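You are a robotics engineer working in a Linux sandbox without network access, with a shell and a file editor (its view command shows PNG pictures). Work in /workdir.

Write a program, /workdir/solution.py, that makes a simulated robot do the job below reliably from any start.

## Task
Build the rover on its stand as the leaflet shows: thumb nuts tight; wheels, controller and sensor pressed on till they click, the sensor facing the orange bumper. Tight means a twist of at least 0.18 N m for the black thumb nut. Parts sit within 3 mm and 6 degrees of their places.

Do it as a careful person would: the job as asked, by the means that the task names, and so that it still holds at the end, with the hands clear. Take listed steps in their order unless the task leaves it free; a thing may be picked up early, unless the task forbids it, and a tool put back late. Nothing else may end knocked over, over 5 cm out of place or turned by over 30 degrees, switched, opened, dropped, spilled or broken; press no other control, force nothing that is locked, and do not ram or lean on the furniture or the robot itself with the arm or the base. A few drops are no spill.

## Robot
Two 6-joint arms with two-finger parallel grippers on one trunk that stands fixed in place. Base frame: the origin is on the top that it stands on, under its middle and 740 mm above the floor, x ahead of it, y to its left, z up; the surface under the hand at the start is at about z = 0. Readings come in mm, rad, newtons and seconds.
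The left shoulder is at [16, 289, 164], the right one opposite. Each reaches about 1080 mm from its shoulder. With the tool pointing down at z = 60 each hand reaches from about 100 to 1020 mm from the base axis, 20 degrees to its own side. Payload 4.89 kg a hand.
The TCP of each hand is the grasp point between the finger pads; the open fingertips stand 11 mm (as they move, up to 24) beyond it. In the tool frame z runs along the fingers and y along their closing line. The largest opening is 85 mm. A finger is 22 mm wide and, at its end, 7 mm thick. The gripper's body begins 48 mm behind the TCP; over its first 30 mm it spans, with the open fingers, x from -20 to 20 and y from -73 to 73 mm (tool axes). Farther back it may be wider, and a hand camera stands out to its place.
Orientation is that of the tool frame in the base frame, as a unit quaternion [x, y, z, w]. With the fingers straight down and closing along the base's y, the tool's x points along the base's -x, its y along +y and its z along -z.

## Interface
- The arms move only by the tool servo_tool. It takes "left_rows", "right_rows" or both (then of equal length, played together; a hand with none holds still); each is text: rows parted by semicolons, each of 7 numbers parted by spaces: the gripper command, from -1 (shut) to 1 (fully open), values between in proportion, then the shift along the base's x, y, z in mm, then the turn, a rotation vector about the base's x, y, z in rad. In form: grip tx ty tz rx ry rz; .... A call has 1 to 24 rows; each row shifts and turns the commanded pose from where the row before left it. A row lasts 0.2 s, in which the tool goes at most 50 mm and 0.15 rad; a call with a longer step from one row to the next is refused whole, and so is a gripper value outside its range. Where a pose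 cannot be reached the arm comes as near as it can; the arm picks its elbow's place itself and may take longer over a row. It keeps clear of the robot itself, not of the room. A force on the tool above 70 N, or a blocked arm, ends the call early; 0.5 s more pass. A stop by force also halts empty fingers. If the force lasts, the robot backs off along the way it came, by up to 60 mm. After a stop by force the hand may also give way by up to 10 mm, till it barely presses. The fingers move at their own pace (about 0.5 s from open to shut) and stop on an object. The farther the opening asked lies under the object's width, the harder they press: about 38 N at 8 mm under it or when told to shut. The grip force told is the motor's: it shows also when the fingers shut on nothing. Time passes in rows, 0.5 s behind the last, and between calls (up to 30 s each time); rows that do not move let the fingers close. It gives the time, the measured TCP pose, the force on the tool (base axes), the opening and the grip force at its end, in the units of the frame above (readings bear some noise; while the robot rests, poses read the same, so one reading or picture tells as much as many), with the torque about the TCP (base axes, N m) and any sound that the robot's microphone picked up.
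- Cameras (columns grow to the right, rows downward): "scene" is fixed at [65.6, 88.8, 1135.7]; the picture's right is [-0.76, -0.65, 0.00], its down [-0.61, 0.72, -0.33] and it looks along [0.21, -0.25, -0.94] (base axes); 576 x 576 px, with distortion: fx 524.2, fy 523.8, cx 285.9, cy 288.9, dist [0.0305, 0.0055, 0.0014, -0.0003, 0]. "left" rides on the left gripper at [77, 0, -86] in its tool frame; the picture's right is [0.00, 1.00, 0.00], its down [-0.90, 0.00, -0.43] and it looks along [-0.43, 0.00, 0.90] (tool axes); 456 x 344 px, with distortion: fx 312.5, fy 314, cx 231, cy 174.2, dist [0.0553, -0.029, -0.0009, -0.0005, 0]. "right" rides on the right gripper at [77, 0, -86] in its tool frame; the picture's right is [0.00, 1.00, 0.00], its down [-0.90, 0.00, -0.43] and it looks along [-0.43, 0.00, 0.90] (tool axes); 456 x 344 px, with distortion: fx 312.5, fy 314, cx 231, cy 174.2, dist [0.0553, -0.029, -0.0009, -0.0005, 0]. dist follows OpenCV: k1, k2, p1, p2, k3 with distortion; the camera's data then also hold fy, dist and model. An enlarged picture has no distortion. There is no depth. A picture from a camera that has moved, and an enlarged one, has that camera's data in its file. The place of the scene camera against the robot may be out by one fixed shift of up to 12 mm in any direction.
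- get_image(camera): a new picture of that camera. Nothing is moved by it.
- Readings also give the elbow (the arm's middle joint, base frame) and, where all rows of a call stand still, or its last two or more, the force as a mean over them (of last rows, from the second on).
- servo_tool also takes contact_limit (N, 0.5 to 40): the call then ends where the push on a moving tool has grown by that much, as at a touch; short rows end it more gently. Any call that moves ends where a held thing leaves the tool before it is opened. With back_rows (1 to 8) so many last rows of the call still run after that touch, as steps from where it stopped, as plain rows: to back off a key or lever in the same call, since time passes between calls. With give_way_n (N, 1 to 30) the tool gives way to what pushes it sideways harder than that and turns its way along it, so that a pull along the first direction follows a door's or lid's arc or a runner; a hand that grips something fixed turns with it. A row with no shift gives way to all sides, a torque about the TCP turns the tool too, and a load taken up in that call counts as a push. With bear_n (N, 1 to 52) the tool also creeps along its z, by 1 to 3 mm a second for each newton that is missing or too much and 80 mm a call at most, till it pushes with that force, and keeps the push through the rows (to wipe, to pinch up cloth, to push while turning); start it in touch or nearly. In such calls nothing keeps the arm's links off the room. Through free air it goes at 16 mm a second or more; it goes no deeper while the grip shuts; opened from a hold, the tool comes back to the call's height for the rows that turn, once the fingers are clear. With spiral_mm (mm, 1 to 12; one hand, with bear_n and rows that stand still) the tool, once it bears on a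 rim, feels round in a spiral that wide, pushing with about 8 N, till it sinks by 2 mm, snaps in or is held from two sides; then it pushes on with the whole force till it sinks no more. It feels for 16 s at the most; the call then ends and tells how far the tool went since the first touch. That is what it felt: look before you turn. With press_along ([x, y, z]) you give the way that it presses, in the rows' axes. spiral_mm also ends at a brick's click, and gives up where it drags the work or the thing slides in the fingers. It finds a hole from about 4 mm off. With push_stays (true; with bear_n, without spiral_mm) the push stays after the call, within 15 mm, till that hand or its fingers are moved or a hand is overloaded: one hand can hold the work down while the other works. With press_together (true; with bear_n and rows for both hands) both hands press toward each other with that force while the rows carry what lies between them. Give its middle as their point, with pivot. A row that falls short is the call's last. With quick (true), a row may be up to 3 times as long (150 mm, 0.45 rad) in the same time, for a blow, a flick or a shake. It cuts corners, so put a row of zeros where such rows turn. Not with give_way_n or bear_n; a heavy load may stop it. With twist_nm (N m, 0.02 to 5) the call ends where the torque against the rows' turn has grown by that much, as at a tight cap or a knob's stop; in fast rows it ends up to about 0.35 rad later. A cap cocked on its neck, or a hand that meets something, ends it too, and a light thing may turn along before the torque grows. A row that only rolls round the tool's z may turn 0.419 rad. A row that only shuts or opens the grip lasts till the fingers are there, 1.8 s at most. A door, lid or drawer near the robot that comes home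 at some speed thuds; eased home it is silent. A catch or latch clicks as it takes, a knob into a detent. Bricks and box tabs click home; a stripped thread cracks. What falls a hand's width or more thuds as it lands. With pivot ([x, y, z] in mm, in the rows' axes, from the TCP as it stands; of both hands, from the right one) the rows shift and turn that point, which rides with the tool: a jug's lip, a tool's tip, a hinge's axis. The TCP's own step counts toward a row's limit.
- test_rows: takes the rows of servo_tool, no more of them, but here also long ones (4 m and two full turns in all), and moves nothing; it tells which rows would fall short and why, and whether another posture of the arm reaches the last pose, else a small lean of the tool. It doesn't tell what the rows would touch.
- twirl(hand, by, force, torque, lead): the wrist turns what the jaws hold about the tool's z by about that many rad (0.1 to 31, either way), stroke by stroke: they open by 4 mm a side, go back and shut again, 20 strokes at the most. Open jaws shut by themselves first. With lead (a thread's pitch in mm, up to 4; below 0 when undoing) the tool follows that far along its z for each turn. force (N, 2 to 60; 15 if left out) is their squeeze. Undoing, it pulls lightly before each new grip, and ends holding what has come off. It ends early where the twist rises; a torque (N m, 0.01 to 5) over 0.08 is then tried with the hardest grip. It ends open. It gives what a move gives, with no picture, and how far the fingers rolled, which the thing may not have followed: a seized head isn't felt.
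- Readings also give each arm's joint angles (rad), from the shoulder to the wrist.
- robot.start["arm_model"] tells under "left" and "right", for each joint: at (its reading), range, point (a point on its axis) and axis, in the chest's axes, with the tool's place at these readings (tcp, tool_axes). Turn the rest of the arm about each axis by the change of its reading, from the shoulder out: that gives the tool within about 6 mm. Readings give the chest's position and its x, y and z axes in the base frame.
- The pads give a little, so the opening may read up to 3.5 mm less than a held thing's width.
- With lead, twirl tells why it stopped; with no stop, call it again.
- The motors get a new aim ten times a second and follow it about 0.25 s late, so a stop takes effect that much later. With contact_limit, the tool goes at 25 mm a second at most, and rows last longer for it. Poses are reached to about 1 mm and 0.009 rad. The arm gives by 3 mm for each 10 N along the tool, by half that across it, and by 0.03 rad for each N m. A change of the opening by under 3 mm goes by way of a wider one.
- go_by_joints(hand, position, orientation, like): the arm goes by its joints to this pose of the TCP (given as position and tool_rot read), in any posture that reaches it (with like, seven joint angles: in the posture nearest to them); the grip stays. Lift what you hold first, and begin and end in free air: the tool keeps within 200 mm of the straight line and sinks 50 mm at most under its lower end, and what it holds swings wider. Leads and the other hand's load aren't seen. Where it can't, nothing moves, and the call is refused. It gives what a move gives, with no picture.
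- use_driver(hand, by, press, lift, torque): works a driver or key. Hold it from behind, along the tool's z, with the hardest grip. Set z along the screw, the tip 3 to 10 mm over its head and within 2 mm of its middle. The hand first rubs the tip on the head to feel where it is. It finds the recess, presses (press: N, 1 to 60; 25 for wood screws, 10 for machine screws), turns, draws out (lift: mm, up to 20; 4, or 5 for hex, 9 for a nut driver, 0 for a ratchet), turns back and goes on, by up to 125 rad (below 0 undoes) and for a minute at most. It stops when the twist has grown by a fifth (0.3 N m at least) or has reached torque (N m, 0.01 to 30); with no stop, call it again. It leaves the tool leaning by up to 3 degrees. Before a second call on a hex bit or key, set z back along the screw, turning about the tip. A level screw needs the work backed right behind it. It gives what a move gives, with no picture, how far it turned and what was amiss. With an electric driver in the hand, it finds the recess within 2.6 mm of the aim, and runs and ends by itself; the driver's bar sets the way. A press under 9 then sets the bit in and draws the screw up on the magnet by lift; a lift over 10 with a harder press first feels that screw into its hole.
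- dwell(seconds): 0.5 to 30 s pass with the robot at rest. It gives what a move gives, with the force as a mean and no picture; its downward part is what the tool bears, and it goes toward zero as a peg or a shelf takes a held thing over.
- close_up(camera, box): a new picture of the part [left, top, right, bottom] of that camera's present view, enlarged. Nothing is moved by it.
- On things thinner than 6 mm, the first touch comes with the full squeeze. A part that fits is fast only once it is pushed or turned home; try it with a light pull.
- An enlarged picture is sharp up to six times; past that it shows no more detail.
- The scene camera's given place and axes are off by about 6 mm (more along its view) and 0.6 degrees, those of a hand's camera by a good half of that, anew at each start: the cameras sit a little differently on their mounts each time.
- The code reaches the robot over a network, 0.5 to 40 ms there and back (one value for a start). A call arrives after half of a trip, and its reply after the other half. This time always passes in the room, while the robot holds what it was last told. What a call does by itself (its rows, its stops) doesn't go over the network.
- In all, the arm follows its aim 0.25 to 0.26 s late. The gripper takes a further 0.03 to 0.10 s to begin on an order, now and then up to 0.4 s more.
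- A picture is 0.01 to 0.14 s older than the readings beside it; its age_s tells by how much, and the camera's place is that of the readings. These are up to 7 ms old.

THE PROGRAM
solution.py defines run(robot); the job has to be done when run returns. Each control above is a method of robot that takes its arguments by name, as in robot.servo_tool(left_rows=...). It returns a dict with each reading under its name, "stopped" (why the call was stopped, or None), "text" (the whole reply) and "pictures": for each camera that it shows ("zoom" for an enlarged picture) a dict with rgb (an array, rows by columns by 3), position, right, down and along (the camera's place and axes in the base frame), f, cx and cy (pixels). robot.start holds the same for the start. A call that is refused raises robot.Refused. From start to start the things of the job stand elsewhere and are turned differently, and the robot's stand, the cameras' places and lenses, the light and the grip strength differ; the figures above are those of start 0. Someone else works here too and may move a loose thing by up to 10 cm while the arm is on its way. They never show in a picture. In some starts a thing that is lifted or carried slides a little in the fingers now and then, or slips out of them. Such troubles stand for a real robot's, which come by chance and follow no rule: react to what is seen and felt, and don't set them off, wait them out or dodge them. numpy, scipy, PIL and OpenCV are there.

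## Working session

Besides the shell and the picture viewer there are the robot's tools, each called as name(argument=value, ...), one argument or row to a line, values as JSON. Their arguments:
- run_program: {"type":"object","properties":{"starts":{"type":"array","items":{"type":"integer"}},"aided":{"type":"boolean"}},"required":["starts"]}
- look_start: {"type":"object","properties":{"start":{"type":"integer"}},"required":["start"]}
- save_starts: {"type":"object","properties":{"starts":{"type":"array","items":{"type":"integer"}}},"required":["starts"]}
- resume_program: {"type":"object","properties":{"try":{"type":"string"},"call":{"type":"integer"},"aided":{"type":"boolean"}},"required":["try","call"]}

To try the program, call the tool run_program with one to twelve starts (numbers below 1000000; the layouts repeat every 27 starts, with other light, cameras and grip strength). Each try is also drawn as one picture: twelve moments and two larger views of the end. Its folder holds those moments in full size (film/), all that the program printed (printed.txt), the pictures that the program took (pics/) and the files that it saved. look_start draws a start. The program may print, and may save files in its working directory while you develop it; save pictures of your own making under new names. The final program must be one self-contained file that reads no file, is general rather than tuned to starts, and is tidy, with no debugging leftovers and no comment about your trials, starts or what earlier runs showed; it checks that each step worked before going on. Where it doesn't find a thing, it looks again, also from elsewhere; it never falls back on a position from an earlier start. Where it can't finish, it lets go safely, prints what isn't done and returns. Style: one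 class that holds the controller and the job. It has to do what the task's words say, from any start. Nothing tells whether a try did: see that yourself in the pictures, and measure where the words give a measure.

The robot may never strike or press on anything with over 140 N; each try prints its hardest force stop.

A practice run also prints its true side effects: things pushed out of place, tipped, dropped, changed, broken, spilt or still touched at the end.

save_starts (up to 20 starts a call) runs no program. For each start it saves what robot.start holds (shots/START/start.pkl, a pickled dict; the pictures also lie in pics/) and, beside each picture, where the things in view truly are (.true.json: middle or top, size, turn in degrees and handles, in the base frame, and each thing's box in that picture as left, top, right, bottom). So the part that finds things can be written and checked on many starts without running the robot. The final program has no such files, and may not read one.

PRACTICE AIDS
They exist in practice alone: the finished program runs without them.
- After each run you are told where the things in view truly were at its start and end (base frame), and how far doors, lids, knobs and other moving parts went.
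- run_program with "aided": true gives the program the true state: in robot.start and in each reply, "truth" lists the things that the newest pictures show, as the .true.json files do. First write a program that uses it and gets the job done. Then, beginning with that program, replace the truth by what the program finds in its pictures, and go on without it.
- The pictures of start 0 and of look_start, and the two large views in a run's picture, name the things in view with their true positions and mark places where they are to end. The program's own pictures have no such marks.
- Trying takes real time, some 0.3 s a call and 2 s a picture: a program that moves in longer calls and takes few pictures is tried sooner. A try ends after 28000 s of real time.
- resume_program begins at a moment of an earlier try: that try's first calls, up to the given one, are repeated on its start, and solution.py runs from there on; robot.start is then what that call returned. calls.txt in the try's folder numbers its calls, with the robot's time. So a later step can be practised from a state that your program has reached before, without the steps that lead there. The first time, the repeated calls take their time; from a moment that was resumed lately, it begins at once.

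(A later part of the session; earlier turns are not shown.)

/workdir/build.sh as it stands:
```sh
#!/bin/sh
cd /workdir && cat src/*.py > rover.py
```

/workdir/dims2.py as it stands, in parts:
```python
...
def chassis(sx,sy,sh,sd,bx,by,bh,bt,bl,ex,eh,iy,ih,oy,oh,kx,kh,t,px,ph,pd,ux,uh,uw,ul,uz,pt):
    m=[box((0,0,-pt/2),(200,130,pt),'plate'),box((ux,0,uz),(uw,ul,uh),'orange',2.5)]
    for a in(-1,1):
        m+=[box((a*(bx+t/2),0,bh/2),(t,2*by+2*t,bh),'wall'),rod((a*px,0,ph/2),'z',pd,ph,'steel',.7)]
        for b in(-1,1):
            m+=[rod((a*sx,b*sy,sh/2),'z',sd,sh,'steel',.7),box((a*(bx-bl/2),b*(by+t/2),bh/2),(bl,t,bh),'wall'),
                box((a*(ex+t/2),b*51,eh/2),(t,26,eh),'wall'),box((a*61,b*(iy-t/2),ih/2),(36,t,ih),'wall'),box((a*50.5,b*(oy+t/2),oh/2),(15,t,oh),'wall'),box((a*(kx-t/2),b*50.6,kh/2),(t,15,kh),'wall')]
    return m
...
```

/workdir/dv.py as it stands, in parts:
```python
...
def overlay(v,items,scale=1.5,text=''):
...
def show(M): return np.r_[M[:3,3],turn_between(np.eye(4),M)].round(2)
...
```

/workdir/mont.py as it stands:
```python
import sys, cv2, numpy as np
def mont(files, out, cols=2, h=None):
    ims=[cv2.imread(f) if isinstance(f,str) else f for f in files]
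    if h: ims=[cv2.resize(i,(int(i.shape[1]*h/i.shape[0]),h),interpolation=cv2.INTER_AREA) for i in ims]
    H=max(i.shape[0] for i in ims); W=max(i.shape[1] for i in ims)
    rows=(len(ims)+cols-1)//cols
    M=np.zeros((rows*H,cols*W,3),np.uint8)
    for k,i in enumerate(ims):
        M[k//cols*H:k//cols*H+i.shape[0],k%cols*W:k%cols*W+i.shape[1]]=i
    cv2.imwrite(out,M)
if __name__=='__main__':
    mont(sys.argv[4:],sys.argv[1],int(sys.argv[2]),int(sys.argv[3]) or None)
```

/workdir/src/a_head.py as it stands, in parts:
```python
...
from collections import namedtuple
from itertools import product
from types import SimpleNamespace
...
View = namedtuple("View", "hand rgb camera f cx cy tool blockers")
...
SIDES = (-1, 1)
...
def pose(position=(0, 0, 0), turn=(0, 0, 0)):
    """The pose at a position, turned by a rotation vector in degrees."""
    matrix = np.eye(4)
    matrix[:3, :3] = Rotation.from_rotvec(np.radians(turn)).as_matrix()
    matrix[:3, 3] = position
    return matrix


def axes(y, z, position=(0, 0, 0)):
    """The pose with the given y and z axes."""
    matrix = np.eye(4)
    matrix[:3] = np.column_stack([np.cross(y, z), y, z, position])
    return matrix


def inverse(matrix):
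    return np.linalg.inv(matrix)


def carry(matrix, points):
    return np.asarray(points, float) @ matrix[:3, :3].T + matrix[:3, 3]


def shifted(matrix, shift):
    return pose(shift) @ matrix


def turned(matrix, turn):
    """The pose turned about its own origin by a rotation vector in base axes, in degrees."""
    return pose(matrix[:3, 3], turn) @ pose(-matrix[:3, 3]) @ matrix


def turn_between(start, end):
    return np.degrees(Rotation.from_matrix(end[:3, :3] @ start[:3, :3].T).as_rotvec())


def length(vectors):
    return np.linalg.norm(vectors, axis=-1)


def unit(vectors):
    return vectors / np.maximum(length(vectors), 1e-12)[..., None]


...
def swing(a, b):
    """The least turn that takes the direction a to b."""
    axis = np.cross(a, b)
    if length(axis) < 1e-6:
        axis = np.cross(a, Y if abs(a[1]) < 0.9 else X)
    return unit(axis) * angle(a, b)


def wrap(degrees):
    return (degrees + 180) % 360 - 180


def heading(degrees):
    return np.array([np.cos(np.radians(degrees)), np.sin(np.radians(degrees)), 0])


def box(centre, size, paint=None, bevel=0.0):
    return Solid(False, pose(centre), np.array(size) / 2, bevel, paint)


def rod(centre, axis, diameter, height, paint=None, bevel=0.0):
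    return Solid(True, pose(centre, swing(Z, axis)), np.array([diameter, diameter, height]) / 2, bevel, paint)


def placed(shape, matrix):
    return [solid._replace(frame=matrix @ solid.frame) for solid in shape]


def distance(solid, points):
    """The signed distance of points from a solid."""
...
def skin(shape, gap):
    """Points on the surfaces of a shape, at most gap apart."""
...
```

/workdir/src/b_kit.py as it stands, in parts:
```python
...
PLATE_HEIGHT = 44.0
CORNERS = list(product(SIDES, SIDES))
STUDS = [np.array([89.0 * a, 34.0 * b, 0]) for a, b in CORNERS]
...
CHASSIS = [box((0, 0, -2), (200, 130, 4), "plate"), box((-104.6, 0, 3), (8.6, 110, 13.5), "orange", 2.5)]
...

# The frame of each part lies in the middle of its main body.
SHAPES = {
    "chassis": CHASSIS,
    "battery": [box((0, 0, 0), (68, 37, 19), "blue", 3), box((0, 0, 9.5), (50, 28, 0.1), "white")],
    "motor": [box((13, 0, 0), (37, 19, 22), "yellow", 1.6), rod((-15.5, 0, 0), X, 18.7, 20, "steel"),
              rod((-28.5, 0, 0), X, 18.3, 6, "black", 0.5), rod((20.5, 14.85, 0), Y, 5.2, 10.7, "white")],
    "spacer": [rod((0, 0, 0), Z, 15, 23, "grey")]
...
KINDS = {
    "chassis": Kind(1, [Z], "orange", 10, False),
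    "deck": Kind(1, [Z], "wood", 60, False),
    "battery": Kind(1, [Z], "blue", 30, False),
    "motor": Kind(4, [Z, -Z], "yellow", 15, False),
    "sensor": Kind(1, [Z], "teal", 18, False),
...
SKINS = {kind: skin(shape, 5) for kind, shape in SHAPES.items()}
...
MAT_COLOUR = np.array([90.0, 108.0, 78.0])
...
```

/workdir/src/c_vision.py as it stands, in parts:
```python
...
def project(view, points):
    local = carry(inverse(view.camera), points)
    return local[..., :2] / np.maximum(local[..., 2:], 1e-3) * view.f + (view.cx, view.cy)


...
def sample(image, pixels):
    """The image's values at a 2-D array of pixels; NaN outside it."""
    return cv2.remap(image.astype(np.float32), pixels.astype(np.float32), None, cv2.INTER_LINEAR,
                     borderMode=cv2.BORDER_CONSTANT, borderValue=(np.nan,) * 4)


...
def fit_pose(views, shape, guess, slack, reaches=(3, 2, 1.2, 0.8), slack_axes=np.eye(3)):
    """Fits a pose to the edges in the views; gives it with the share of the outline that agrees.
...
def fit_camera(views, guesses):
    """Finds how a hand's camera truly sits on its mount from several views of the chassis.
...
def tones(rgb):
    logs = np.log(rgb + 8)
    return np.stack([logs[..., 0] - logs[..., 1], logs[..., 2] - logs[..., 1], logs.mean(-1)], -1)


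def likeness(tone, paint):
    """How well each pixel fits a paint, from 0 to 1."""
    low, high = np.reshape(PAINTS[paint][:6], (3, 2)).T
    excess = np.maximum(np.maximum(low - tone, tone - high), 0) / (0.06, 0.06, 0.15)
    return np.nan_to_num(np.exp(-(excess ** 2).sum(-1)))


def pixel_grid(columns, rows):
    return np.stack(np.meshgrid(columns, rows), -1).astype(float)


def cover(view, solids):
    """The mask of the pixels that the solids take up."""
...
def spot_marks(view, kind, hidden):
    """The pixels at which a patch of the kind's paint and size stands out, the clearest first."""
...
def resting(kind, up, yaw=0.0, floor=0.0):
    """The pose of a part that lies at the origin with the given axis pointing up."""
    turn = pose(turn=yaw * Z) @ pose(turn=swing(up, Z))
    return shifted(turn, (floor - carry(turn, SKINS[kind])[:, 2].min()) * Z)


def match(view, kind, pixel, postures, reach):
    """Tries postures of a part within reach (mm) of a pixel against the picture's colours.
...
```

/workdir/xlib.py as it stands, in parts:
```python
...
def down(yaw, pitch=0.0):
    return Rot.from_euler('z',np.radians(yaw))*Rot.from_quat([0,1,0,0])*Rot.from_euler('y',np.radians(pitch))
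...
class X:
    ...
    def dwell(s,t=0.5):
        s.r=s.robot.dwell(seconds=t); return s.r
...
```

```bash
cd /workdir && cat >> src/b_kit.py <<'E'
# Where a part can be held: the point between the pads, their closing line and the width there.
GRIPS = {
    "battery": [((0, 0, 0), Y, 37), ((0, 0, 0), X, 68), ((0, 0, 0), Z, 19)],
    "motor": [((-17, 0, 0), Y, 18.7), ((-17, 0, 0), Z, 18.7), ((0, 0, 0), X, 63), ((13, -4, 0), Z, 22)],
    "spacer": [((0, 0, 0), heading(a), 15) for a in range(0, 180, 15)],
    "deck": [((-27, 0, 18), X, 22), ((-27, 0, 18), Y, 22)],
    "nut": [((0, 0, 3), heading(a), 26) for a in range(0, 180, 15)],
    "wheel": [((0, 0, 3.5), heading(a), 56) for a in range(0, 180, 15)],
    "controller": [((0, 0, 0), Y, 40), ((0, 0, 0), X, 56), ((0, 0, 0), Z, 17)],
    "sensor": [((0, 0, 2), Y, 46), ((0, 0, 0), Z, 28)],
}
# How far the fingertips may go past that point, the firmest hold first.
GRIP_DEPTHS = {"wheel": (12, 7), "sensor": (8, 4, 0)}
USUAL_DEPTHS = (6, 2, -2)
# The axes that can point up when a part is laid down on the mat.
ALL_AXES = [X, Y, Z, -X, -Y, -Z]
STABLE_UPS = {"battery": ALL_AXES, "motor": [Z, -Z, Y], "spacer": [Z, -Z], "deck": [Z], "nut": [Z, -Z, X],
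              "wheel": [X, Z], "controller": ALL_AXES, "sensor": [Z, -Z, X, Y, -Y]}


def seat(name, kind, where, way=-Z, entry=8.0):
    """A part's place on the chassis; it goes in along way and is guided over the last entry mm."""
    return SimpleNamespace(name=name, kind=kind, where=where, way=way, entry=entry, part=None)


def leaflet():
    """The leaflet's steps, each as a list of seats."""
    corners = [("rear" if a > 0 else "front") + (" right" if b > 0 else " left") for a, b in CORNERS]
    return [
        [seat("battery", "battery", pose(9.5 * Z), entry=7)],
        [seat(f"{name} motor", "motor", axes(b * Y, a * b * Z, (45.5 * a, 50.55 * b, 11)), entry=13)
         for name, (a, b) in zip(corners, CORNERS)],
        [seat(f"{name} spacer", "spacer", pose(stud + 11.5 * Z), entry=32) for name, stud in zip(corners, STUDS)],
        [seat("deck", "deck", pose(25 * Z), entry=9)],
        [seat(f"{name} thumb nut", "nut", pose(stud + 36 * Z), entry=5) for name, stud in zip(corners, STUDS)],
        [seat(f"{name} wheel", "wheel", axes(b * Z, b * Y, (66 * a, 75 * b, 11)), -b * Y, 9)
         for name, (a, b) in zip(corners, CORNERS)],
        [seat("controller", "controller", pose((36, 0, 35.5), 90 * Z), entry=6)],
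        [seat("sensor", "sensor", pose((-27, 0, 81), 180 * Z), entry=8)],
    ]


def same_poses(kind, where):
    """The poses in which a part looks and fits as it does in the given one."""
    spins = range(0, 360, 15) if KINDS[kind].round else (0, 180) if kind in ("battery", "controller") else (0,)
    flips = (0, 180) if kind == "spacer" else (0,)
    return [where @ pose(turn=flip * X) @ pose(turn=spin * Z) for flip in flips for spin in spins]


# ---------------------------------------------------------------- the hands

HANDS = {"left": 1, "right": -1}
OPEN = 85.0
WRIST_LENGTH, WRIST_OFFSET = 242.0, 133.0
DOWN = axes(Y, -Z)
CAMERA_MOUNT = axes(unit(np.array([-0.9027, 0, -0.4303])), unit(np.array([-0.4303, 0, 0.9027])), (77, 0, -86))


def fingertip(opening):
    """How far the fingertips stand beyond the TCP."""
    return np.interp(opening, (0, 20, 40, 62, 85), (24, 23.7, 22.3, 18.4, 11))


def fingers(opening):
    tip, half = fingertip(opening), opening / 2
    return [box((0, side * y, tip - back), size) for side in SIDES for y, back, size in (
        (half + 3.75, 19, (22, 7.5, 38)), (half + 9, 26, (14, 8, 24)),
        (half + 14, 48, (28, 28, 22)), (36, 73, (40, 72, 28)))]


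@lru_cache(maxsize=None)
def hand_points(opening):
    """Points on the fingers, the gripper's body, the camera and the wrist."""
    shape = fingers(opening)
    body = [rod((0, 0, -175), Z, 90, 220), box((72, 0, -100), (66, 50, 46))]
    return np.concatenate([skin(shape[0::4] + shape[1::4], 4), skin(shape[2::4] + shape[3::4], 10), skin(body, 18)])


@lru_cache(maxsize=None)
def grasps(kind):
    """All ways to hold a part: the tool's pose in the part's frame, the width and a cost."""
    result = []
    for (centre, closing, width), side, slant in product(GRIPS[kind], SIDES, range(0, 360, 15)):
        approach = carry(pose(turn=slant * closing), X if closing[2] else Z)
        for rank, depth in enumerate(GRIP_DEPTHS.get(kind, USUAL_DEPTHS)):
            tool = axes(side * closing, approach, centre + (depth - fingertip(width)) * approach)
            result.append(SimpleNamespace(tool=tool, width=width, cost=0.8 * rank))
    return result


def pointing(yaw, pitch=0.0, position=(0, 0, 0)):
    """A tool pose with the fingers down; a pitch of 25 degrees makes the camera look straight down."""
    return pose(position, yaw * Z) @ DOWN @ pose(turn=pitch * Y)


def aimed(target, reach, yaw, pitch):
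    """The tool pose from which the camera looks at a point from the given distance."""
    tool = pointing(yaw, pitch)
    return shifted(tool, target - carry(tool @ CAMERA_MOUNT, reach * Z))


def backed(tool, by):
    return tool @ pose(-by * Z)


def clearance(points, solids):
    """The least distance of the points from the mat and from the solids."""
    least = points[:, 2].min()
    low, high = points.min(0), points.max(0)
    for solid in solids:
        centre, radius = solid.frame[:3, 3], length(solid.half) + 8
        if (centre > low - radius).all() and (centre < high + radius).all():
            least = min(least, distance(solid, points).min())
    return least

E
sed -i 's/^from itertools import product/from functools import lru_cache\nfrom itertools import product/' src/a_head.py
cat > src/d_ctrl.py <<'E'

# ---------------------------------------------------------------- the robot and the job

CELL = 5.0
GROUND = np.concatenate([pixel_grid(np.arange(-150, 800, CELL), np.arange(-750, 750, CELL)),
                         np.zeros((300, 190, 1))], -1)
CLUTTER_HEIGHT = 280.0
LOOSE_HEIGHT = 62.0
FULL_FRAME = (0, 0, 456, 344)


def cells(points):
    """The index of the ground cells under the points."""
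    index = np.round((points[..., :2] - GROUND[0, 0, :2]) / CELL).astype(int)
    return index[..., 1].clip(0, GROUND.shape[0] - 1), index[..., 0].clip(0, GROUND.shape[1] - 1)


class RoverBuilder:
    """Controls both arms and does the job."""

    def __init__(self, robot):
        self.robot = robot
        self.reading = robot.start
        self.bases = {hand: np.array(robot.start["arm_model"][hand]["point"][0]) * (1, 1, 0) for hand in HANDS}
        self.aim = {hand: self.read_pose(hand) for hand in HANDS}
        self.opening = {hand: OPEN for hand in HANDS}
        self.adrift = set(HANDS)
        self.parked = set()
        self.correction = {hand: np.eye(4) for hand in HANDS}
        self.mat_colours = {hand: [] for hand in HANDS}
        self.chassis = None
        self.parts = []
        self.racks = []
        self.held = None
        self.ground_seen = np.zeros(GROUND.shape[:2], bool)
        self.ground_free = np.zeros(GROUND.shape[:2], bool)
        self.clutter = np.zeros(GROUND.shape[:2])
        self.steps = leaflet()

    # ------------------------------------------------------------ moving

    def read_pose(self, hand):
        turn = Rotation.from_quat(self.reading[f"{hand}_tool_rot"]).as_rotvec()
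        return pose(self.reading[f"{hand}_position"], np.degrees(turn))

    def rows(self, hand, poses, start):
        grip = np.clip(self.opening[hand] / (OPEN / 2) - 1, -1, 1)
        steps = [np.r_[grip, b[:3, 3] - a[:3, 3], np.radians(turn_between(a, b))]
                 for a, b in zip([start] + poses, poses)]
        return {f"{hand}_rows": ";".join(" ".join(f"{value:.5f}" for value in step) for step in steps)}

    def note(self, hand, reading):
        """Takes a reply after which the commanded pose is no longer known exactly."""
        self.reading = reading
        self.aim[hand] = self.read_pose(hand)
        self.adrift.add(hand)

    def follow(self, hand, poses, **options):
        """Moves the tool through closely spaced poses; tells whether it got to the last one."""
        self.parked.discard(hand)
        for first in range(0, len(poses), 24):
            batch = poses[first:first + 24]
            self.reading = self.robot.servo_tool(**self.rows(hand, batch, self.aim[hand]), **options)
            self.aim[hand] = batch[-1]
            lag = length(self.read_pose(hand)[:3, 3] - batch[-1][:3, 3])
            if self.reading["stopped"] or lag > 15 or {"bear_n", "give_way_n"} & set(options):
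                self.note(hand, self.reading)
                if self.reading["stopped"] or lag > 15:
                    return False
        return True

    def arm_bearing(self, hand, tool):
        """The direction of the arm's plane, and the wrist's distance from the arm's base."""
        wrist = carry(tool, -WRIST_LENGTH * Z) - self.bases[hand]
        radius = np.hypot(*wrist[:2])
        offset = HANDS[hand] * np.arcsin(min(1.0, WRIST_OFFSET / radius))
        return np.degrees(np.arctan2(wrist[1], wrist[0]) + offset), radius

    def lean_and_roll(self, hand, tool):
        """The tool's lean from the vertical, and about how far the arm's last joint is turned."""
        lean = swing(-Z, tool[:3, 2])
        upright = turned(tool, -lean)
        return lean, wrap(np.degrees(np.arctan2(-upright[1, 0], -upright[0, 0])) - self.arm_bearing(hand, tool)[0])

    def line(self, hand, start, end, step=30.0):
        """Poses along a straight line, turning the way that the arm's last joint allows."""
        (lean0, roll0), (lean1, roll1) = self.lean_and_roll(hand, start), self.lean_and_roll(hand, end)
        count = int(max(length(end[:3, 3] - start[:3, 3]) / step, length(turn_between(start, end)) / 7.5)) + 1
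        while True:
            poses = []
            for share in np.arange(1, count + 1) / count:
                position = start[:3, 3] + share * (end[:3, 3] - start[:3, 3])
                leaning = pose(position, lean0 + share * (lean1 - lean0))
                yaw = roll0 + share * (roll1 - roll0) + self.arm_bearing(hand, leaning @ DOWN)[0]
                poses.append(leaning @ pointing(yaw))
            sharpest = max(length(turn_between(a, b)) for a, b in zip([start] + poses, poses))
            if sharpest < 8.3 or count > 150:
                return poses
            count = int(count * min(sharpest / 8, 2)) + 1

    def move(self, hand, end, step=30.0, **options):
        return self.follow(hand, self.line(hand, self.aim[hand], end, step), **options)

    def set_fingers(self, hand, opening):
        self.opening[hand] = opening
        self.follow(hand, [self.aim[hand]])
        return self.reading[f"{hand}_opening"]

    def rest(self, seconds=0.5):
        self.reading = self.robot.dwell(seconds=seconds)

    def strain(self, hand, tool):
        """A cost for how awkward a tool pose is for an arm."""
        lean, roll = self.lean_and_roll(hand, tool)
        radius = self.arm_bearing(hand, tool)[1]
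        if abs(roll) > 165 or radius < WRIST_OFFSET + 15 or radius > 790 or length(lean) > 62:
            return np.inf
        base, way = self.bases[hand], (carry(tool, -WRIST_LENGTH * Z) - self.bases[hand]) * (1, 1, 0)
        from_pole = length(base + way * np.clip(-base @ way / (way @ way), 0, 1))
        near_base = max(0, 270 - radius) / 30 + max(0, 230 - length((tool[:3, 3] - base)[:2])) / 60
        crossing = max(0, -HANDS[hand] * tool[1, 3] - 100) / 100
        return 0.05 * length(lean) + (roll / 200) ** 2 + near_base + crossing + max(0, 190 - from_pole) / 25

    def intrusion(self, points):
        """How deep points reach into the space over large things that are not part of the kit."""
        return (self.clutter[cells(points)] * (points[..., 2] < CLUTTER_HEIGHT)).max()

    def route(self, hand, start, end, load=None):
        """Poses that lead from start to end over the parts and round the clutter.

        load holds points, in the tool's frame, of what the hand carries.
        """
        points = hand_points(OPEN)[::3] if load is None else np.r_[hand_points(OPEN)[::3], load[::3]]
        tops = np.full(GROUND.shape[:2], LOOSE_HEIGHT if self.chassis is not None else 130.0)
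        if self.chassis is not None:
            spots = skin(self.solids(), 8)
            np.maximum.at(tops, cells(spots), spots[:, 2])
        tops = ndimage.maximum_filter(tops, 9) + 14

        def via(x, y, share):
            halfway = self.line(hand, start, end)
            return shifted(spot := halfway[int(share * (len(halfway) - 1))], (x - spot[0, 3], y - spot[1, 3], 0))

        def cost(poses):
            travel = length(np.diff([each[:3, 3] for each in [start] + poses], axis=0)).sum()
            return (travel / 200 + max(self.intrusion(carry(each, points)) for each in poses) / 4
                    + max(min(self.strain(hand, each), 30) for each in poses[::2] + [end]))

        ways = [self.line(hand, start, end)]
        if length(end[:2, 3] - start[:2, 3]) > 100:
            first, last = via(340, start[1, 3], 0.3), via(340, end[1, 3], 0.7)
            for stops in ([first], [last], [first, last]):
                ways.append([each for a, b in zip([start] + stops, stops + [end]) for each in self.line(hand, a, b)])
        poses = [start] + min(ways, key=cost)
        heights = [each[2, 3] + max(0, (tops[cells(spots)] - spots[:, 2]).max())
                   for each in poses for spots in [carry(each, points)]]
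        heights = ndimage.maximum_filter1d(heights, 3)
        heights = np.minimum(np.maximum.accumulate(heights), np.maximum.accumulate(heights[::-1])[::-1])
        poses = [start] + [shifted(each, (height - each[2, 3]) * Z) for each, height in zip(poses, heights)] + [end]
        return [each for a, b in zip(poses, poses[1:]) if not np.allclose(a, b, atol=1e-4)
                for each in self.line(hand, a, b, 38)] or [end]

    def reachable(self, hand, poses, start=None):
        """Asks the robot whether the arm gets through the poses, from where it stands now."""
        picks = np.unique(np.linspace(0, len(poses) - 1, 24).round().astype(int))
        try:
            reply = self.robot.test_rows(**self.rows(hand, [poses[k] for k in picks], self.aim[hand]))
        except self.robot.Refused:
            return False
        return "fall short" not in reply["text"]

    def make_way(self, hand):
        """Parks the other arm."""
        for other in set(HANDS) - self.parked - {hand}:
            self.park(other)

    def park(self, hand):
        self.opening[hand] = OPEN
        self.travel(hand, pointing(45 * HANDS[hand], 0, (360, 600 * HANDS[hand], 340)))
        self.parked.add(hand)

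    def travel(self, hand, end, load=None):
        return self.follow(hand, self.route(hand, self.aim[hand], end, load))

    def visit(self, hand, end):
        """Takes the empty hand to a pose for a look, if it can get there."""
        self.make_way(hand)
        poses = self.route(hand, self.aim[hand], end)
        if not self.reachable(hand, poses):
            return False
        self.opening[hand] = OPEN
        return self.follow(hand, poses + [end] * 2)

    # ------------------------------------------------------------ looking

    def solids(self, without=None):
        """Everything known on the table, in the base frame."""
        things = [solid for part in self.parts if part is not without and part is not self.held
                  for solid in placed(SHAPES[part.kind], self.pose_of(part))]
        return things + self.racks + (placed(CHASSIS + STAND, self.chassis) if self.chassis is not None else [])

    def pose_of(self, part):
        return part.pose if part.seat is None else self.chassis @ part.seat.where

    def picture(self, hand, points=None, margin=12.0):
        """A picture by the hand's camera, enlarged round the given points; None if they are out of view."""
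        frame = FULL_FRAME
        if points is not None:
            whole = View(hand, None, self.aim[hand] @ CAMERA_MOUNT, 313.0, 231.0, 174.0, None, None)
            pixels = project(whole, points).clip(0, FULL_FRAME[2:])
            low, high = pixels.min(0), pixels.max(0)
            if (high - low).min() < 2:
                return None
            border = margin * whole.f / length(points.mean(0) - whole.camera[:3, 3]) + 4
            half = np.minimum(max(((high - low) / 2 + border) / (4, 3)).clip(10) * np.array([4, 3]), (228, 172))
            middle = ((low + high) / 2).clip(half, FULL_FRAME[2:] - half)
            frame = np.r_[middle - half, middle + half]
        shot = self.robot.close_up(camera=hand, box=[int(value) for value in frame])["pictures"]["zoom"]
        camera = np.eye(4)
        camera[:3, :3] = Rotation.from_matrix(np.array([shot["right"], shot["down"], shot["along"]]).T).as_matrix()
        camera[:3, 3] = shot["position"]
        tool = camera @ inverse(CAMERA_MOUNT)
        if hand in self.adrift:
            self.aim[hand] = tool
            self.adrift.discard(hand)
        rgb = np.asarray(shot["rgb"], np.float32)
        red, green, blue = rgb.reshape(-1, 3).T
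        mat = (green > 1.04 * red) & (green < 1.6 * red) & (green > 1.06 * blue) & (green > 40)
        if points is None and (mat.mean() > 0.25 or not self.mat_colours[hand]):
            self.mat_colours[hand].append(np.median(rgb.reshape(-1, 3)[mat], 0) if mat.any() else MAT_COLOUR)
        rgb = rgb * (MAT_COLOUR / np.median(self.mat_colours[hand], 0)).astype(np.float32)
        blockers = placed(fingers(self.reading[f"{hand}_opening"]), tool)
        return View(hand, rgb, camera @ self.correction[hand], shot["f"], shot["cx"] - 0.5, shot["cy"] - 0.5,
                    tool, blockers)

    def among_things(self, view, without=None):
        """The view with all that is known to stand in the way."""
        return view._replace(blockers=view.blockers + [
            solid for solid in self.solids(without) if solid.half.min() > 1.6])

    def find_chassis(self, view):
        """The chassis' pose in a view, or None."""
        postures = [pose(PLATE_HEIGHT * Z, yaw * Z) for yaw in range(0, 360, 10)]
        for pixel in spot_marks(view, "chassis", cover(view, view.blockers))[:4]:
            guess = match(view, "chassis", pixel, postures, 130)[0][1]
            where, agreement = fit_pose([view], CHASSIS, guess, (10, 10, 5, 0.5, 0.5, 5), (10, 7, 4, 2, 1.5))
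            if agreement > 0.55:
                return where
        return None

    def calibrate(self, hand):
        """Looks at the chassis from several sides to learn the true place of the hand's camera."""
        side, views, guesses = HANDS[hand], [], []
        for reach, yaw, pitch in ((300, -60, 20), (250, 0, 0), (260, -130, 5), (240, -90, -20), (270, 50, 10),
                                  (340, 0, 35), (210, -40, 25), (330, 20, -15), (250, -110, 30)):
            if len(views) < 7 and self.visit(hand, aimed(self.chassis[:3, 3], reach, side * yaw, pitch)):
                self.rest()
                view = self.picture(hand)
                pixel = project(view, self.chassis[:3, 3])
                guess = match(view, "chassis", pixel, [shifted(self.chassis, -self.chassis[:3, 3] * (1, 1, 0))], 20)
                fits = [fit_pose([view], CHASSIS, start, (6, 6, 6, 0.5, 0.5, 2), reaches)
                        for start in (guess[0][1], self.chassis) for reaches in ((6, 4, 2, 1.2), (3, 3, 2, 1.2))]
                where, agreement = max(fits, key=lambda fit: fit[1])
                if agreement > 0.65:
                    views.append(view)
                    guesses.append(where)
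        if len(views) < 4:
            return False
        correction, self.chassis, misfit = fit_camera(views, guesses)
        self.correction[hand] = self.correction[hand] @ correction
        return misfit < 0.3

    def postures(self, kind, ups, floor=0.0):
        return [resting(kind, up, yaw, floor + (6 if kind == "wheel" and abs(up[2]) < 0.1 else 0))
                for up in ups for yaw in ((0,) if KINDS[kind].round and abs(up[2]) > 0.99 else range(0, 360, 15))]

    def identify(self, view, kind, pixel, ups):
        """Fits a part that lies on the mat near a pixel; gives its pose and how well the outline agrees."""
        best = (None, 0.0)
        for score, guess in match(view, kind, pixel, self.postures(kind, ups), max(8, 0.9 * KINDS[kind].radius))[:3]:
            if score > 0.1:
                size = max(4.0, KINDS[kind].radius / 6)
                fit = fit_pose([view], SHAPES[kind], guess, (5, 5, 0.3, 0.3, 0.3, 10), (size, size, 2.5, 1.5, 1))
                best = max(best, fit, key=lambda each: each[1])
        return best

    def missing(self, kind):
        return KINDS[kind].count - sum(part.kind == kind for part in self.parts)

    def scan(self, hand):
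        """Looks for the parts that are not yet known, from where the hand stands."""
        whole = self.picture(hand)
        for kind in list(KINDS)[1:]:
            if not self.missing(kind):
                continue
            for pixel in spot_marks(whole, kind, cover(whole, whole.blockers + self.solids_to_hide()))[:14]:
                if not self.missing(kind):
                    break
                where, agreement = self.identify(self.among_things(whole), kind, pixel, KINDS[kind].ups)
                if agreement < 0.45 or self.occupied(kind, where):
                    continue
                close = self.picture(hand, carry(where, SKINS[kind]))
                if close is None:
                    continue
                close = self.among_things(close)
                where, agreement = self.identify(close, kind, project(close, where[:3, 3]), KINDS[kind].ups)
                if agreement > 0.6 and not self.occupied(kind, where):
                    self.add_part(kind, where, agreement)
        self.map_ground(whole)

    def solids_to_hide(self):
        return [solid for solid in self.solids() if solid.half.min() > 1.6 and not any(solid is r for r in self.racks)]

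    def occupied(self, kind, where):
        """Whether a part in this pose would lie inside something known."""
        core = where[:3, 3] + 0.6 * (carry(where, SKINS[kind][::4]) - where[:3, 3])
        return clearance(core, self.solids_to_hide()) < -1.5

    def add_part(self, kind, where, agreement):
        self.parts.append(SimpleNamespace(kind=kind, pose=where, seat=None))
        if kind == "wheel" and where[2, 3] > 31:
            way = unit(where[:3, 2] * (1, 1, 0))
            self.racks += placed(RACK, axes(way, Z, where[:3, 3] * (1, 1, 0)))

    def map_ground(self, view):
        """Notes where the bare mat shows; large areas where it never does are clutter."""
        pixels = project(view, GROUND)
        shown = sample(cover(view, view.blockers), pixels) < 0.01
        self.ground_seen |= shown
        self.ground_free |= shown & (sample(likeness(tones(cv2.blur(view.rgb, (3, 3))), "mat"), pixels) > 0.3)
        known = np.zeros_like(shown)
        known[cells(skin(self.solids(), 4))] = True
        other = self.ground_seen & ~self.ground_free & ~ndimage.binary_dilation(known, iterations=2)
        other = ndimage.binary_opening(other, np.ones((9, 9)))
        self.clutter = ndimage.distance_transform_edt(other | (~self.ground_seen & (GROUND[..., 0] > 500))) * CELL

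    def lookouts(self, hand):
        side = HANDS[hand]
        return [shifted(tool, np.array([x, y * side, 440]) - carry(tool, CAMERA_MOUNT[:3, 3]))
                for x, y, yaw, pitch in ((240, 90, 0, 28), (420, 100, 0, 18), (400, 390, 0, 18), (240, 300, 0, 32))
                for tool in [pointing(yaw * side, pitch)]]

    def survey(self):
        """Finds the chassis, calibrates both cameras on it and finds the parts."""
        for hand in HANDS:
            self.move(hand, shifted(self.aim[hand], max(0, 350 - self.aim[hand][2, 3]) * Z))
        for hand in HANDS:
            for tool in self.lookouts(hand):
                if self.chassis is None and self.visit(hand, tool):
                    self.chassis = self.find_chassis(self.picture(hand))
            if self.chassis is None or not (self.calibrate(hand) or self.calibrate(hand)):
                return False
            for tool in self.lookouts(hand):
                if self.visit(hand, tool):
                    self.scan(hand)
        return True
E
python3 - <<'E'
s=open('/workdir/src/b_kit.py').read()
s=s.replace('''
# The frame of each part''','''STAND = [box((0, 0, -24), (150, 50, 40)), box((0, 0, -41), (24, 160, 6))]
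RACK = [box((0, 0, 3), (60, 60, 6))] + [box((20 * side, 0, 9), (4, 60, 6)) for side in SIDES]

# The frame of each part''')
open('/workdir/src/b_kit.py','w').write(s)
E
./build.sh
cat > dev.py <<'E'
from dv import *
import time, os
class Dev(RoverBuilder):
    count=0
    def log(s,*a): print('[%.0f]'%s.reading['time_s'],*a,flush=True)
    def snap(s,view,items,text):
        s.count+=1; cv2.imwrite('o%03d.jpg'%s.count,overlay(view,items,1,'%d %s'%(s.count,text))); return s.count
    def save(s,name):
        d={k:v for k,v in s.__dict__.items() if k!='robot'}; d['reading']={k:v for k,v in s.reading.items() if k not in('pictures','truth')}
        pickle.dump(d,open(name+'.pkl','wb')); s.log('SAVED',name,'call',s.robot.n)
    def load(s,f):
        s.__dict__.update(pickle.load(open(f,'rb')))
    def __init__(s,robot,state=None):
        s.robot=Counted(robot)
        if state: s.load(state)
        else: RoverBuilder.__init__(s,s.robot)
class Counted:
    def __init__(s,r): s.r=r; s.n=0; s.start=r.start; s.Refused=r.Refused
    def __getattr__(s,k):
        f=getattr(s.r,k)
        def g(**a):
            s.n+=1; r=f(**a)
            if k=='test_rows' and 'fall short' in r['text']: print('   test:',[l for l in r['text'].split('\n') if 'fall short' in l][0][:200])
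            elif r.get('stopped'): print('   #%d stop:'%s.n,r['stopped'][:110])
            snd=[l for l in r.get('text','').split('\n') if any(w in l.lower() for w in('sound','heard','click','thud'))]
            if snd: print('   #%d'%s.n,snd)
            return r
        return g
E
cat > solution.py <<'E'
import sys
sys.path.insert(0,'/workdir')
from dev import *
class D(Dev):
    def add_part(s,kind,where,a): s.log(kind,where[:3,3].round(1),round(a,2)); super().add_part(kind,where,a)
    def calibrate(s,h):
        r=super().calibrate(h); s.log('cal',h,r,show(s.correction[h]),show(s.chassis)); return r
    def map_ground(s,v):
        super().map_ground(v); s.snap(s.among_things(v)._replace(blockers=v.blockers),[(SHAPES[p.kind],p.pose) for p in s.parts],'scan')
def run(robot):
    b=D(robot); t=time.time(); ok=b.survey(); b.save('survey')
    print(ok,{k:b.missing(k) for k in list(KINDS)[1:] if b.missing(k)},'wall',time.time()-t,'cpu',time.process_time())
E
```

```text
(no output)
```

run_program(
  starts=[1,11],
)

```text
start 1: the program ran to its end; ended at 139 s after 132 calls; force stops 0; side effects: none; picture: runs/012_start1/film.png
truly, at the start (base frame, mm): yellow gear motor middle [173.0, 81.0, 11.0], turned -3.0 degrees; yellow gear motor middle [211.0, 140.0, 11.0], turned 164.0 degrees; yellow gear motor middle [262.0, -163.0, 11.0], turned 9.0 degrees; yellow gear motor middle [245.0, -278.0, 11.0], turned -147.0 degrees; blue battery pack middle [330.0, 139.0, 10.0], turned 89.0 degrees; wooden deck middle [508.0, -318.0, 26.0], turned -123.0 degrees; white spacer middle [394.0, 168.0, 12.0], turned -91.0 degrees; white spacer middle [179.0, -248.0, 12.0], turned -116.0 degrees; white spacer middle [97.0, 227.0, 12.0],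 turned -120.0 degrees; white spacer middle [312.0, 305.0, 12.0], turned -150.0 degrees; rover wheel middle [210.0, 227.0, 34.0], turned 8.0 degrees; rover wheel middle [202.0, 286.0, 34.0], turned -172.0 degrees; rover wheel middle [299.0, -387.0, 34.0], turned -29.0 degrees; rover wheel middle [270.0, -440.0, 34.0], turned 151.0 degrees; black thumb nut middle [324.0, -213.0, 9.0], turned -93.0 degrees; black thumb nut middle [162.0, -19.0, 9.0], turned 10.0 degrees
truly, at the end (base frame, mm): yellow gear motor middle [173.0, 81.0, 11.0], turned -3.0 degrees; yellow gear motor middle [211.0, 140.0, 11.0], turned 164.0 degrees; yellow gear motor middle [262.0, -163.0, 11.0], turned 9.0 degrees; yellow gear motor middle [245.0, -278.0, 11.0], turned -147.0 degrees; blue battery pack middle [330.0, 139.0, 10.0], turned 89.0 degrees; wooden deck middle [508.0, -318.0, 26.0], turned -123.0 degrees; white spacer middle [394.0, 168.0, 12.0], turned -91.0 degrees; white spacer middle [179.0, -248.0, 12.0], turned -116.0 degrees; white spacer middle [97.0, 227.0, 12.0], turned -120.0 degrees; white spacer middle [312.0, 305.0, 12.0], turned -150.0 degrees; rover wheel middle [210.0, 227.0, 34.0], turned 8.0 degrees; rover wheel middle [202.0, 286.0, 34.0], turned -172.0 degrees; rover wheel middle [299.0, -387.0, 34.0], turned -29.0 degrees; rover wheel middle [270.0, -440.0, 34.0], turned 151.0 degrees; black thumb nut middle [324.0, -213.0, 9.0], turned -93.0 degrees; black thumb nut middle [162.0, -19.0, 9.0], turned 10.0 degrees
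   test: left hand would fall short: row 11, 12, 13 (row 11: the arm would meet the other arm; short by 8.0 mm and 0.052 rad; no clear posture reaches the last pose from here; it does with the tool turned by [
[47] cal left True [ 1.26 -0.54  3.92  0.02  0.38 -0.23] [299.14 -50.36  43.77  -0.44   0.28   0.31]
[54] battery [328.8 139.3   9.2] 0.75
[54] motor [ 261.  -158.4   10.9] 0.94
[54] motor [171.1  74.4  10.8] 0.73
[54] sensor [334.4  74.5  14. ] 0.95
[54] controller [448.4  53.7   8.3] 1.0
[54] wheel [199.5 287.1  33.9] 0.99
[54] wheel [208.1 227.9  33.9] 0.99
[54] wheel [337.5 295.7  34. ] 0.67
[54] nut [ 175.6 -134.1    9. ] 0.97
[54] nut [161.7 -19.9   9. ] 0.89
[54] spacer [ 95.1 225.2  11.6] 0.92
[54] spacer [392.6 168.4  11.6] 0.9
[54] spacer [309.5 303.9  11.6] 0.99
[60] wheel [590.3 320.5  34. ] 0.66
[60] nut [451.1 -78.2   9. ] 0.94
[68] motor [209.4 133.8  10.8] 0.9
[121] cal right True [-5.01 -4.46  0.53 -0.02  0.11 -0.53] [299.22 -49.15  43.52  -0.44   0.12   0.35]
[128] motor [ 242.3 -273.1   10.8] 0.91
[128] nut [ 323.9 -212.4    9. ] 0.9
[128] spacer [ 179.4 -247.7   11.6] 0.96
[132] deck [ 508.3 -317.2    1.8] 0.79
[138] SAVED survey call 132
True {} wall 112.79221725463867 cpu 12.996032977

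start 11: the program ran to its end; ended at 123 s after 121 calls; force stops 0; side effects: none; picture: runs/012_start11/film.png
truly, at the start (base frame, mm): yellow gear motor middle [323.0, 223.0, 11.0], turned -34.0 degrees; yellow gear motor middle [235.0, 216.0, 11.0], turned 160.0 degrees; yellow gear motor middle [172.0, -15.0, 11.0], turned -7.0 degrees; yellow gear motor middle [226.0, -154.0, 11.0], turned -161.0 degrees; blue battery pack middle [96.0, 181.0, 10.0], turned -155.0 degrees; wooden deck middle [521.0, -268.0, 26.0], turned 98.0 degrees; white spacer middle [432.0, -124.0, 12.0], turned 62.0 degrees; white spacer middle [338.0, -146.0, 12.0], turned 48.0 degrees; white spacer middle [345.0, 383.0, 12.0], turned -81.0 degrees; white spacer middle [428.0, 141.0, 12.0], turned -157.0 degrees; rover wheel middle [257.0, 360.0, 34.0], turned 31.0 degrees; rover wheel middle [226.0, 411.0, 34.0], turned -149.0 degrees; rover wheel middle [98.0, -189.0, 34.0], turned 1.0 degrees; rover wheel middle [99.0, -249.0, 34.0], turned -179.0 degrees; black thumb nut middle [277.0, 153.0, 9.0], turned -63.0 degrees; black thumb nut middle [453.0, 33.0, 9.0], turned 137.0 degrees
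truly, at the end (base frame, mm): yellow gear motor middle [323.0, 223.0, 11.0], turned -34.0 degrees; yellow gear motor middle [235.0, 216.0, 11.0], turned 160.0 degrees; yellow gear motor middle [172.0, -15.0, 11.0], turned -7.0 degrees; yellow gear motor middle [226.0, -154.0, 11.0], turned -161.0 degrees; blue battery pack middle [96.0, 181.0, 10.0], turned -155.0 degrees; wooden deck middle [521.0, -268.0, 26.0], turned 98.0 degrees; white spacer middle [432.0, -124.0, 12.0], turned 62.0 degrees; white spacer middle [338.0, -146.0, 12.0], turned 48.0 degrees; white spacer middle [428.0, 141.0, 12.0], turned -157.0 degrees; rover wheel middle [98.0, -189.0, 34.0], turned 1.0 degrees; rover wheel middle [99.0, -249.0, 34.0], turned -179.0 degrees; black thumb nut middle [277.0, 153.0, 9.0], turned -63.0 degrees; black thumb nut middle [453.0, 33.0, 9.0], turned 137.0 degrees; black thumb nut middle [271.0, -245.0, 9.0], turned 160.0 degrees; black thumb nut middle [150.0, -354.0, 9.0], turned -87.0 degrees; green controller middle [440.0, -22.0, 9.0], turned -1.0 degrees
[44] cal left True [-2.85  1.46  2.28 -0.14  0.04 -0.43] [299.32  50.82  43.94  -0.11   0.16   0.45]
[46] battery [ 94.1 180.9   9.3] 0.85
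[46] motor [ 225.5 -148.4   10.9] 0.94
[46] motor [318.1 220.1  10.8] 0.91
[46] motor [230.9 211.8  10.8] 0.95
[46] motor [172.4  -9.   10.9] 0.82
[46] sensor [412.6 204.   13.9] 0.92
[46] controller [440.2 -19.9   8.3] 0.97
[46] wheel [  99.4 -191.6   34. ] 0.98
[46] wheel [252.6 362.5  34. ] 0.99
[46] nut [275.7 154.4   9. ] 0.86
[46] spacer [ 338.8 -144.4   11.5] 0.89
[46] spacer [426.  143.3  11.5] 0.92
[53] nut [452.6  34.1   9. ] 0.76
[53] spacer [ 432.6 -123.4   11.5] 0.94
[57] spacer [344.1 383.2  11.6] 0.97
[61] wheel [223.2 414.   33.9] 0.91
   test: right hand would fall short: row 11, 12, 13 (row 11: the arm would meet the other arm; short by 6.0 mm and 0.052 rad; no clear posture reaches the last pose from here; it does with the tool turned by 
[106] cal right True [-0.94 -2.52  3.42  0.19 -0.02 -0.54] [300.82  50.82  43.93   0.02  -0.03   0.43]
[113] wheel [ 101.4 -251.6   34. ] 0.97
[113] nut [ 152.8 -353.9    9. ] 0.93
[113] nut [ 272.6 -243.6    9. ] 0.92
[116] deck [ 523.  -266.6    1.9] 0.77
[123] SAVED survey call 121
True {} wall 98.18474054336548 cpu 13.074516925
```

```bash
cd /workdir && python3 - <<'E'
from dv import *
import glob
ims=[cv2.imread(f) for f in sorted(glob.glob('runs/012_start1/o*.jpg'))]
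d=pickle.load(open('runs/012_start1/survey.pkl','rb'))
m=np.dstack([d['ground_free']*120,d['ground_seen']*100,np.clip(d['clutter']*8,0,255)]).astype(np.uint8).transpose(1,0,2)
ims.append(cv2.resize(m,(456,289)))
mont(ims,'tmp/a.png',3)
E
```

```text
(no output)
```

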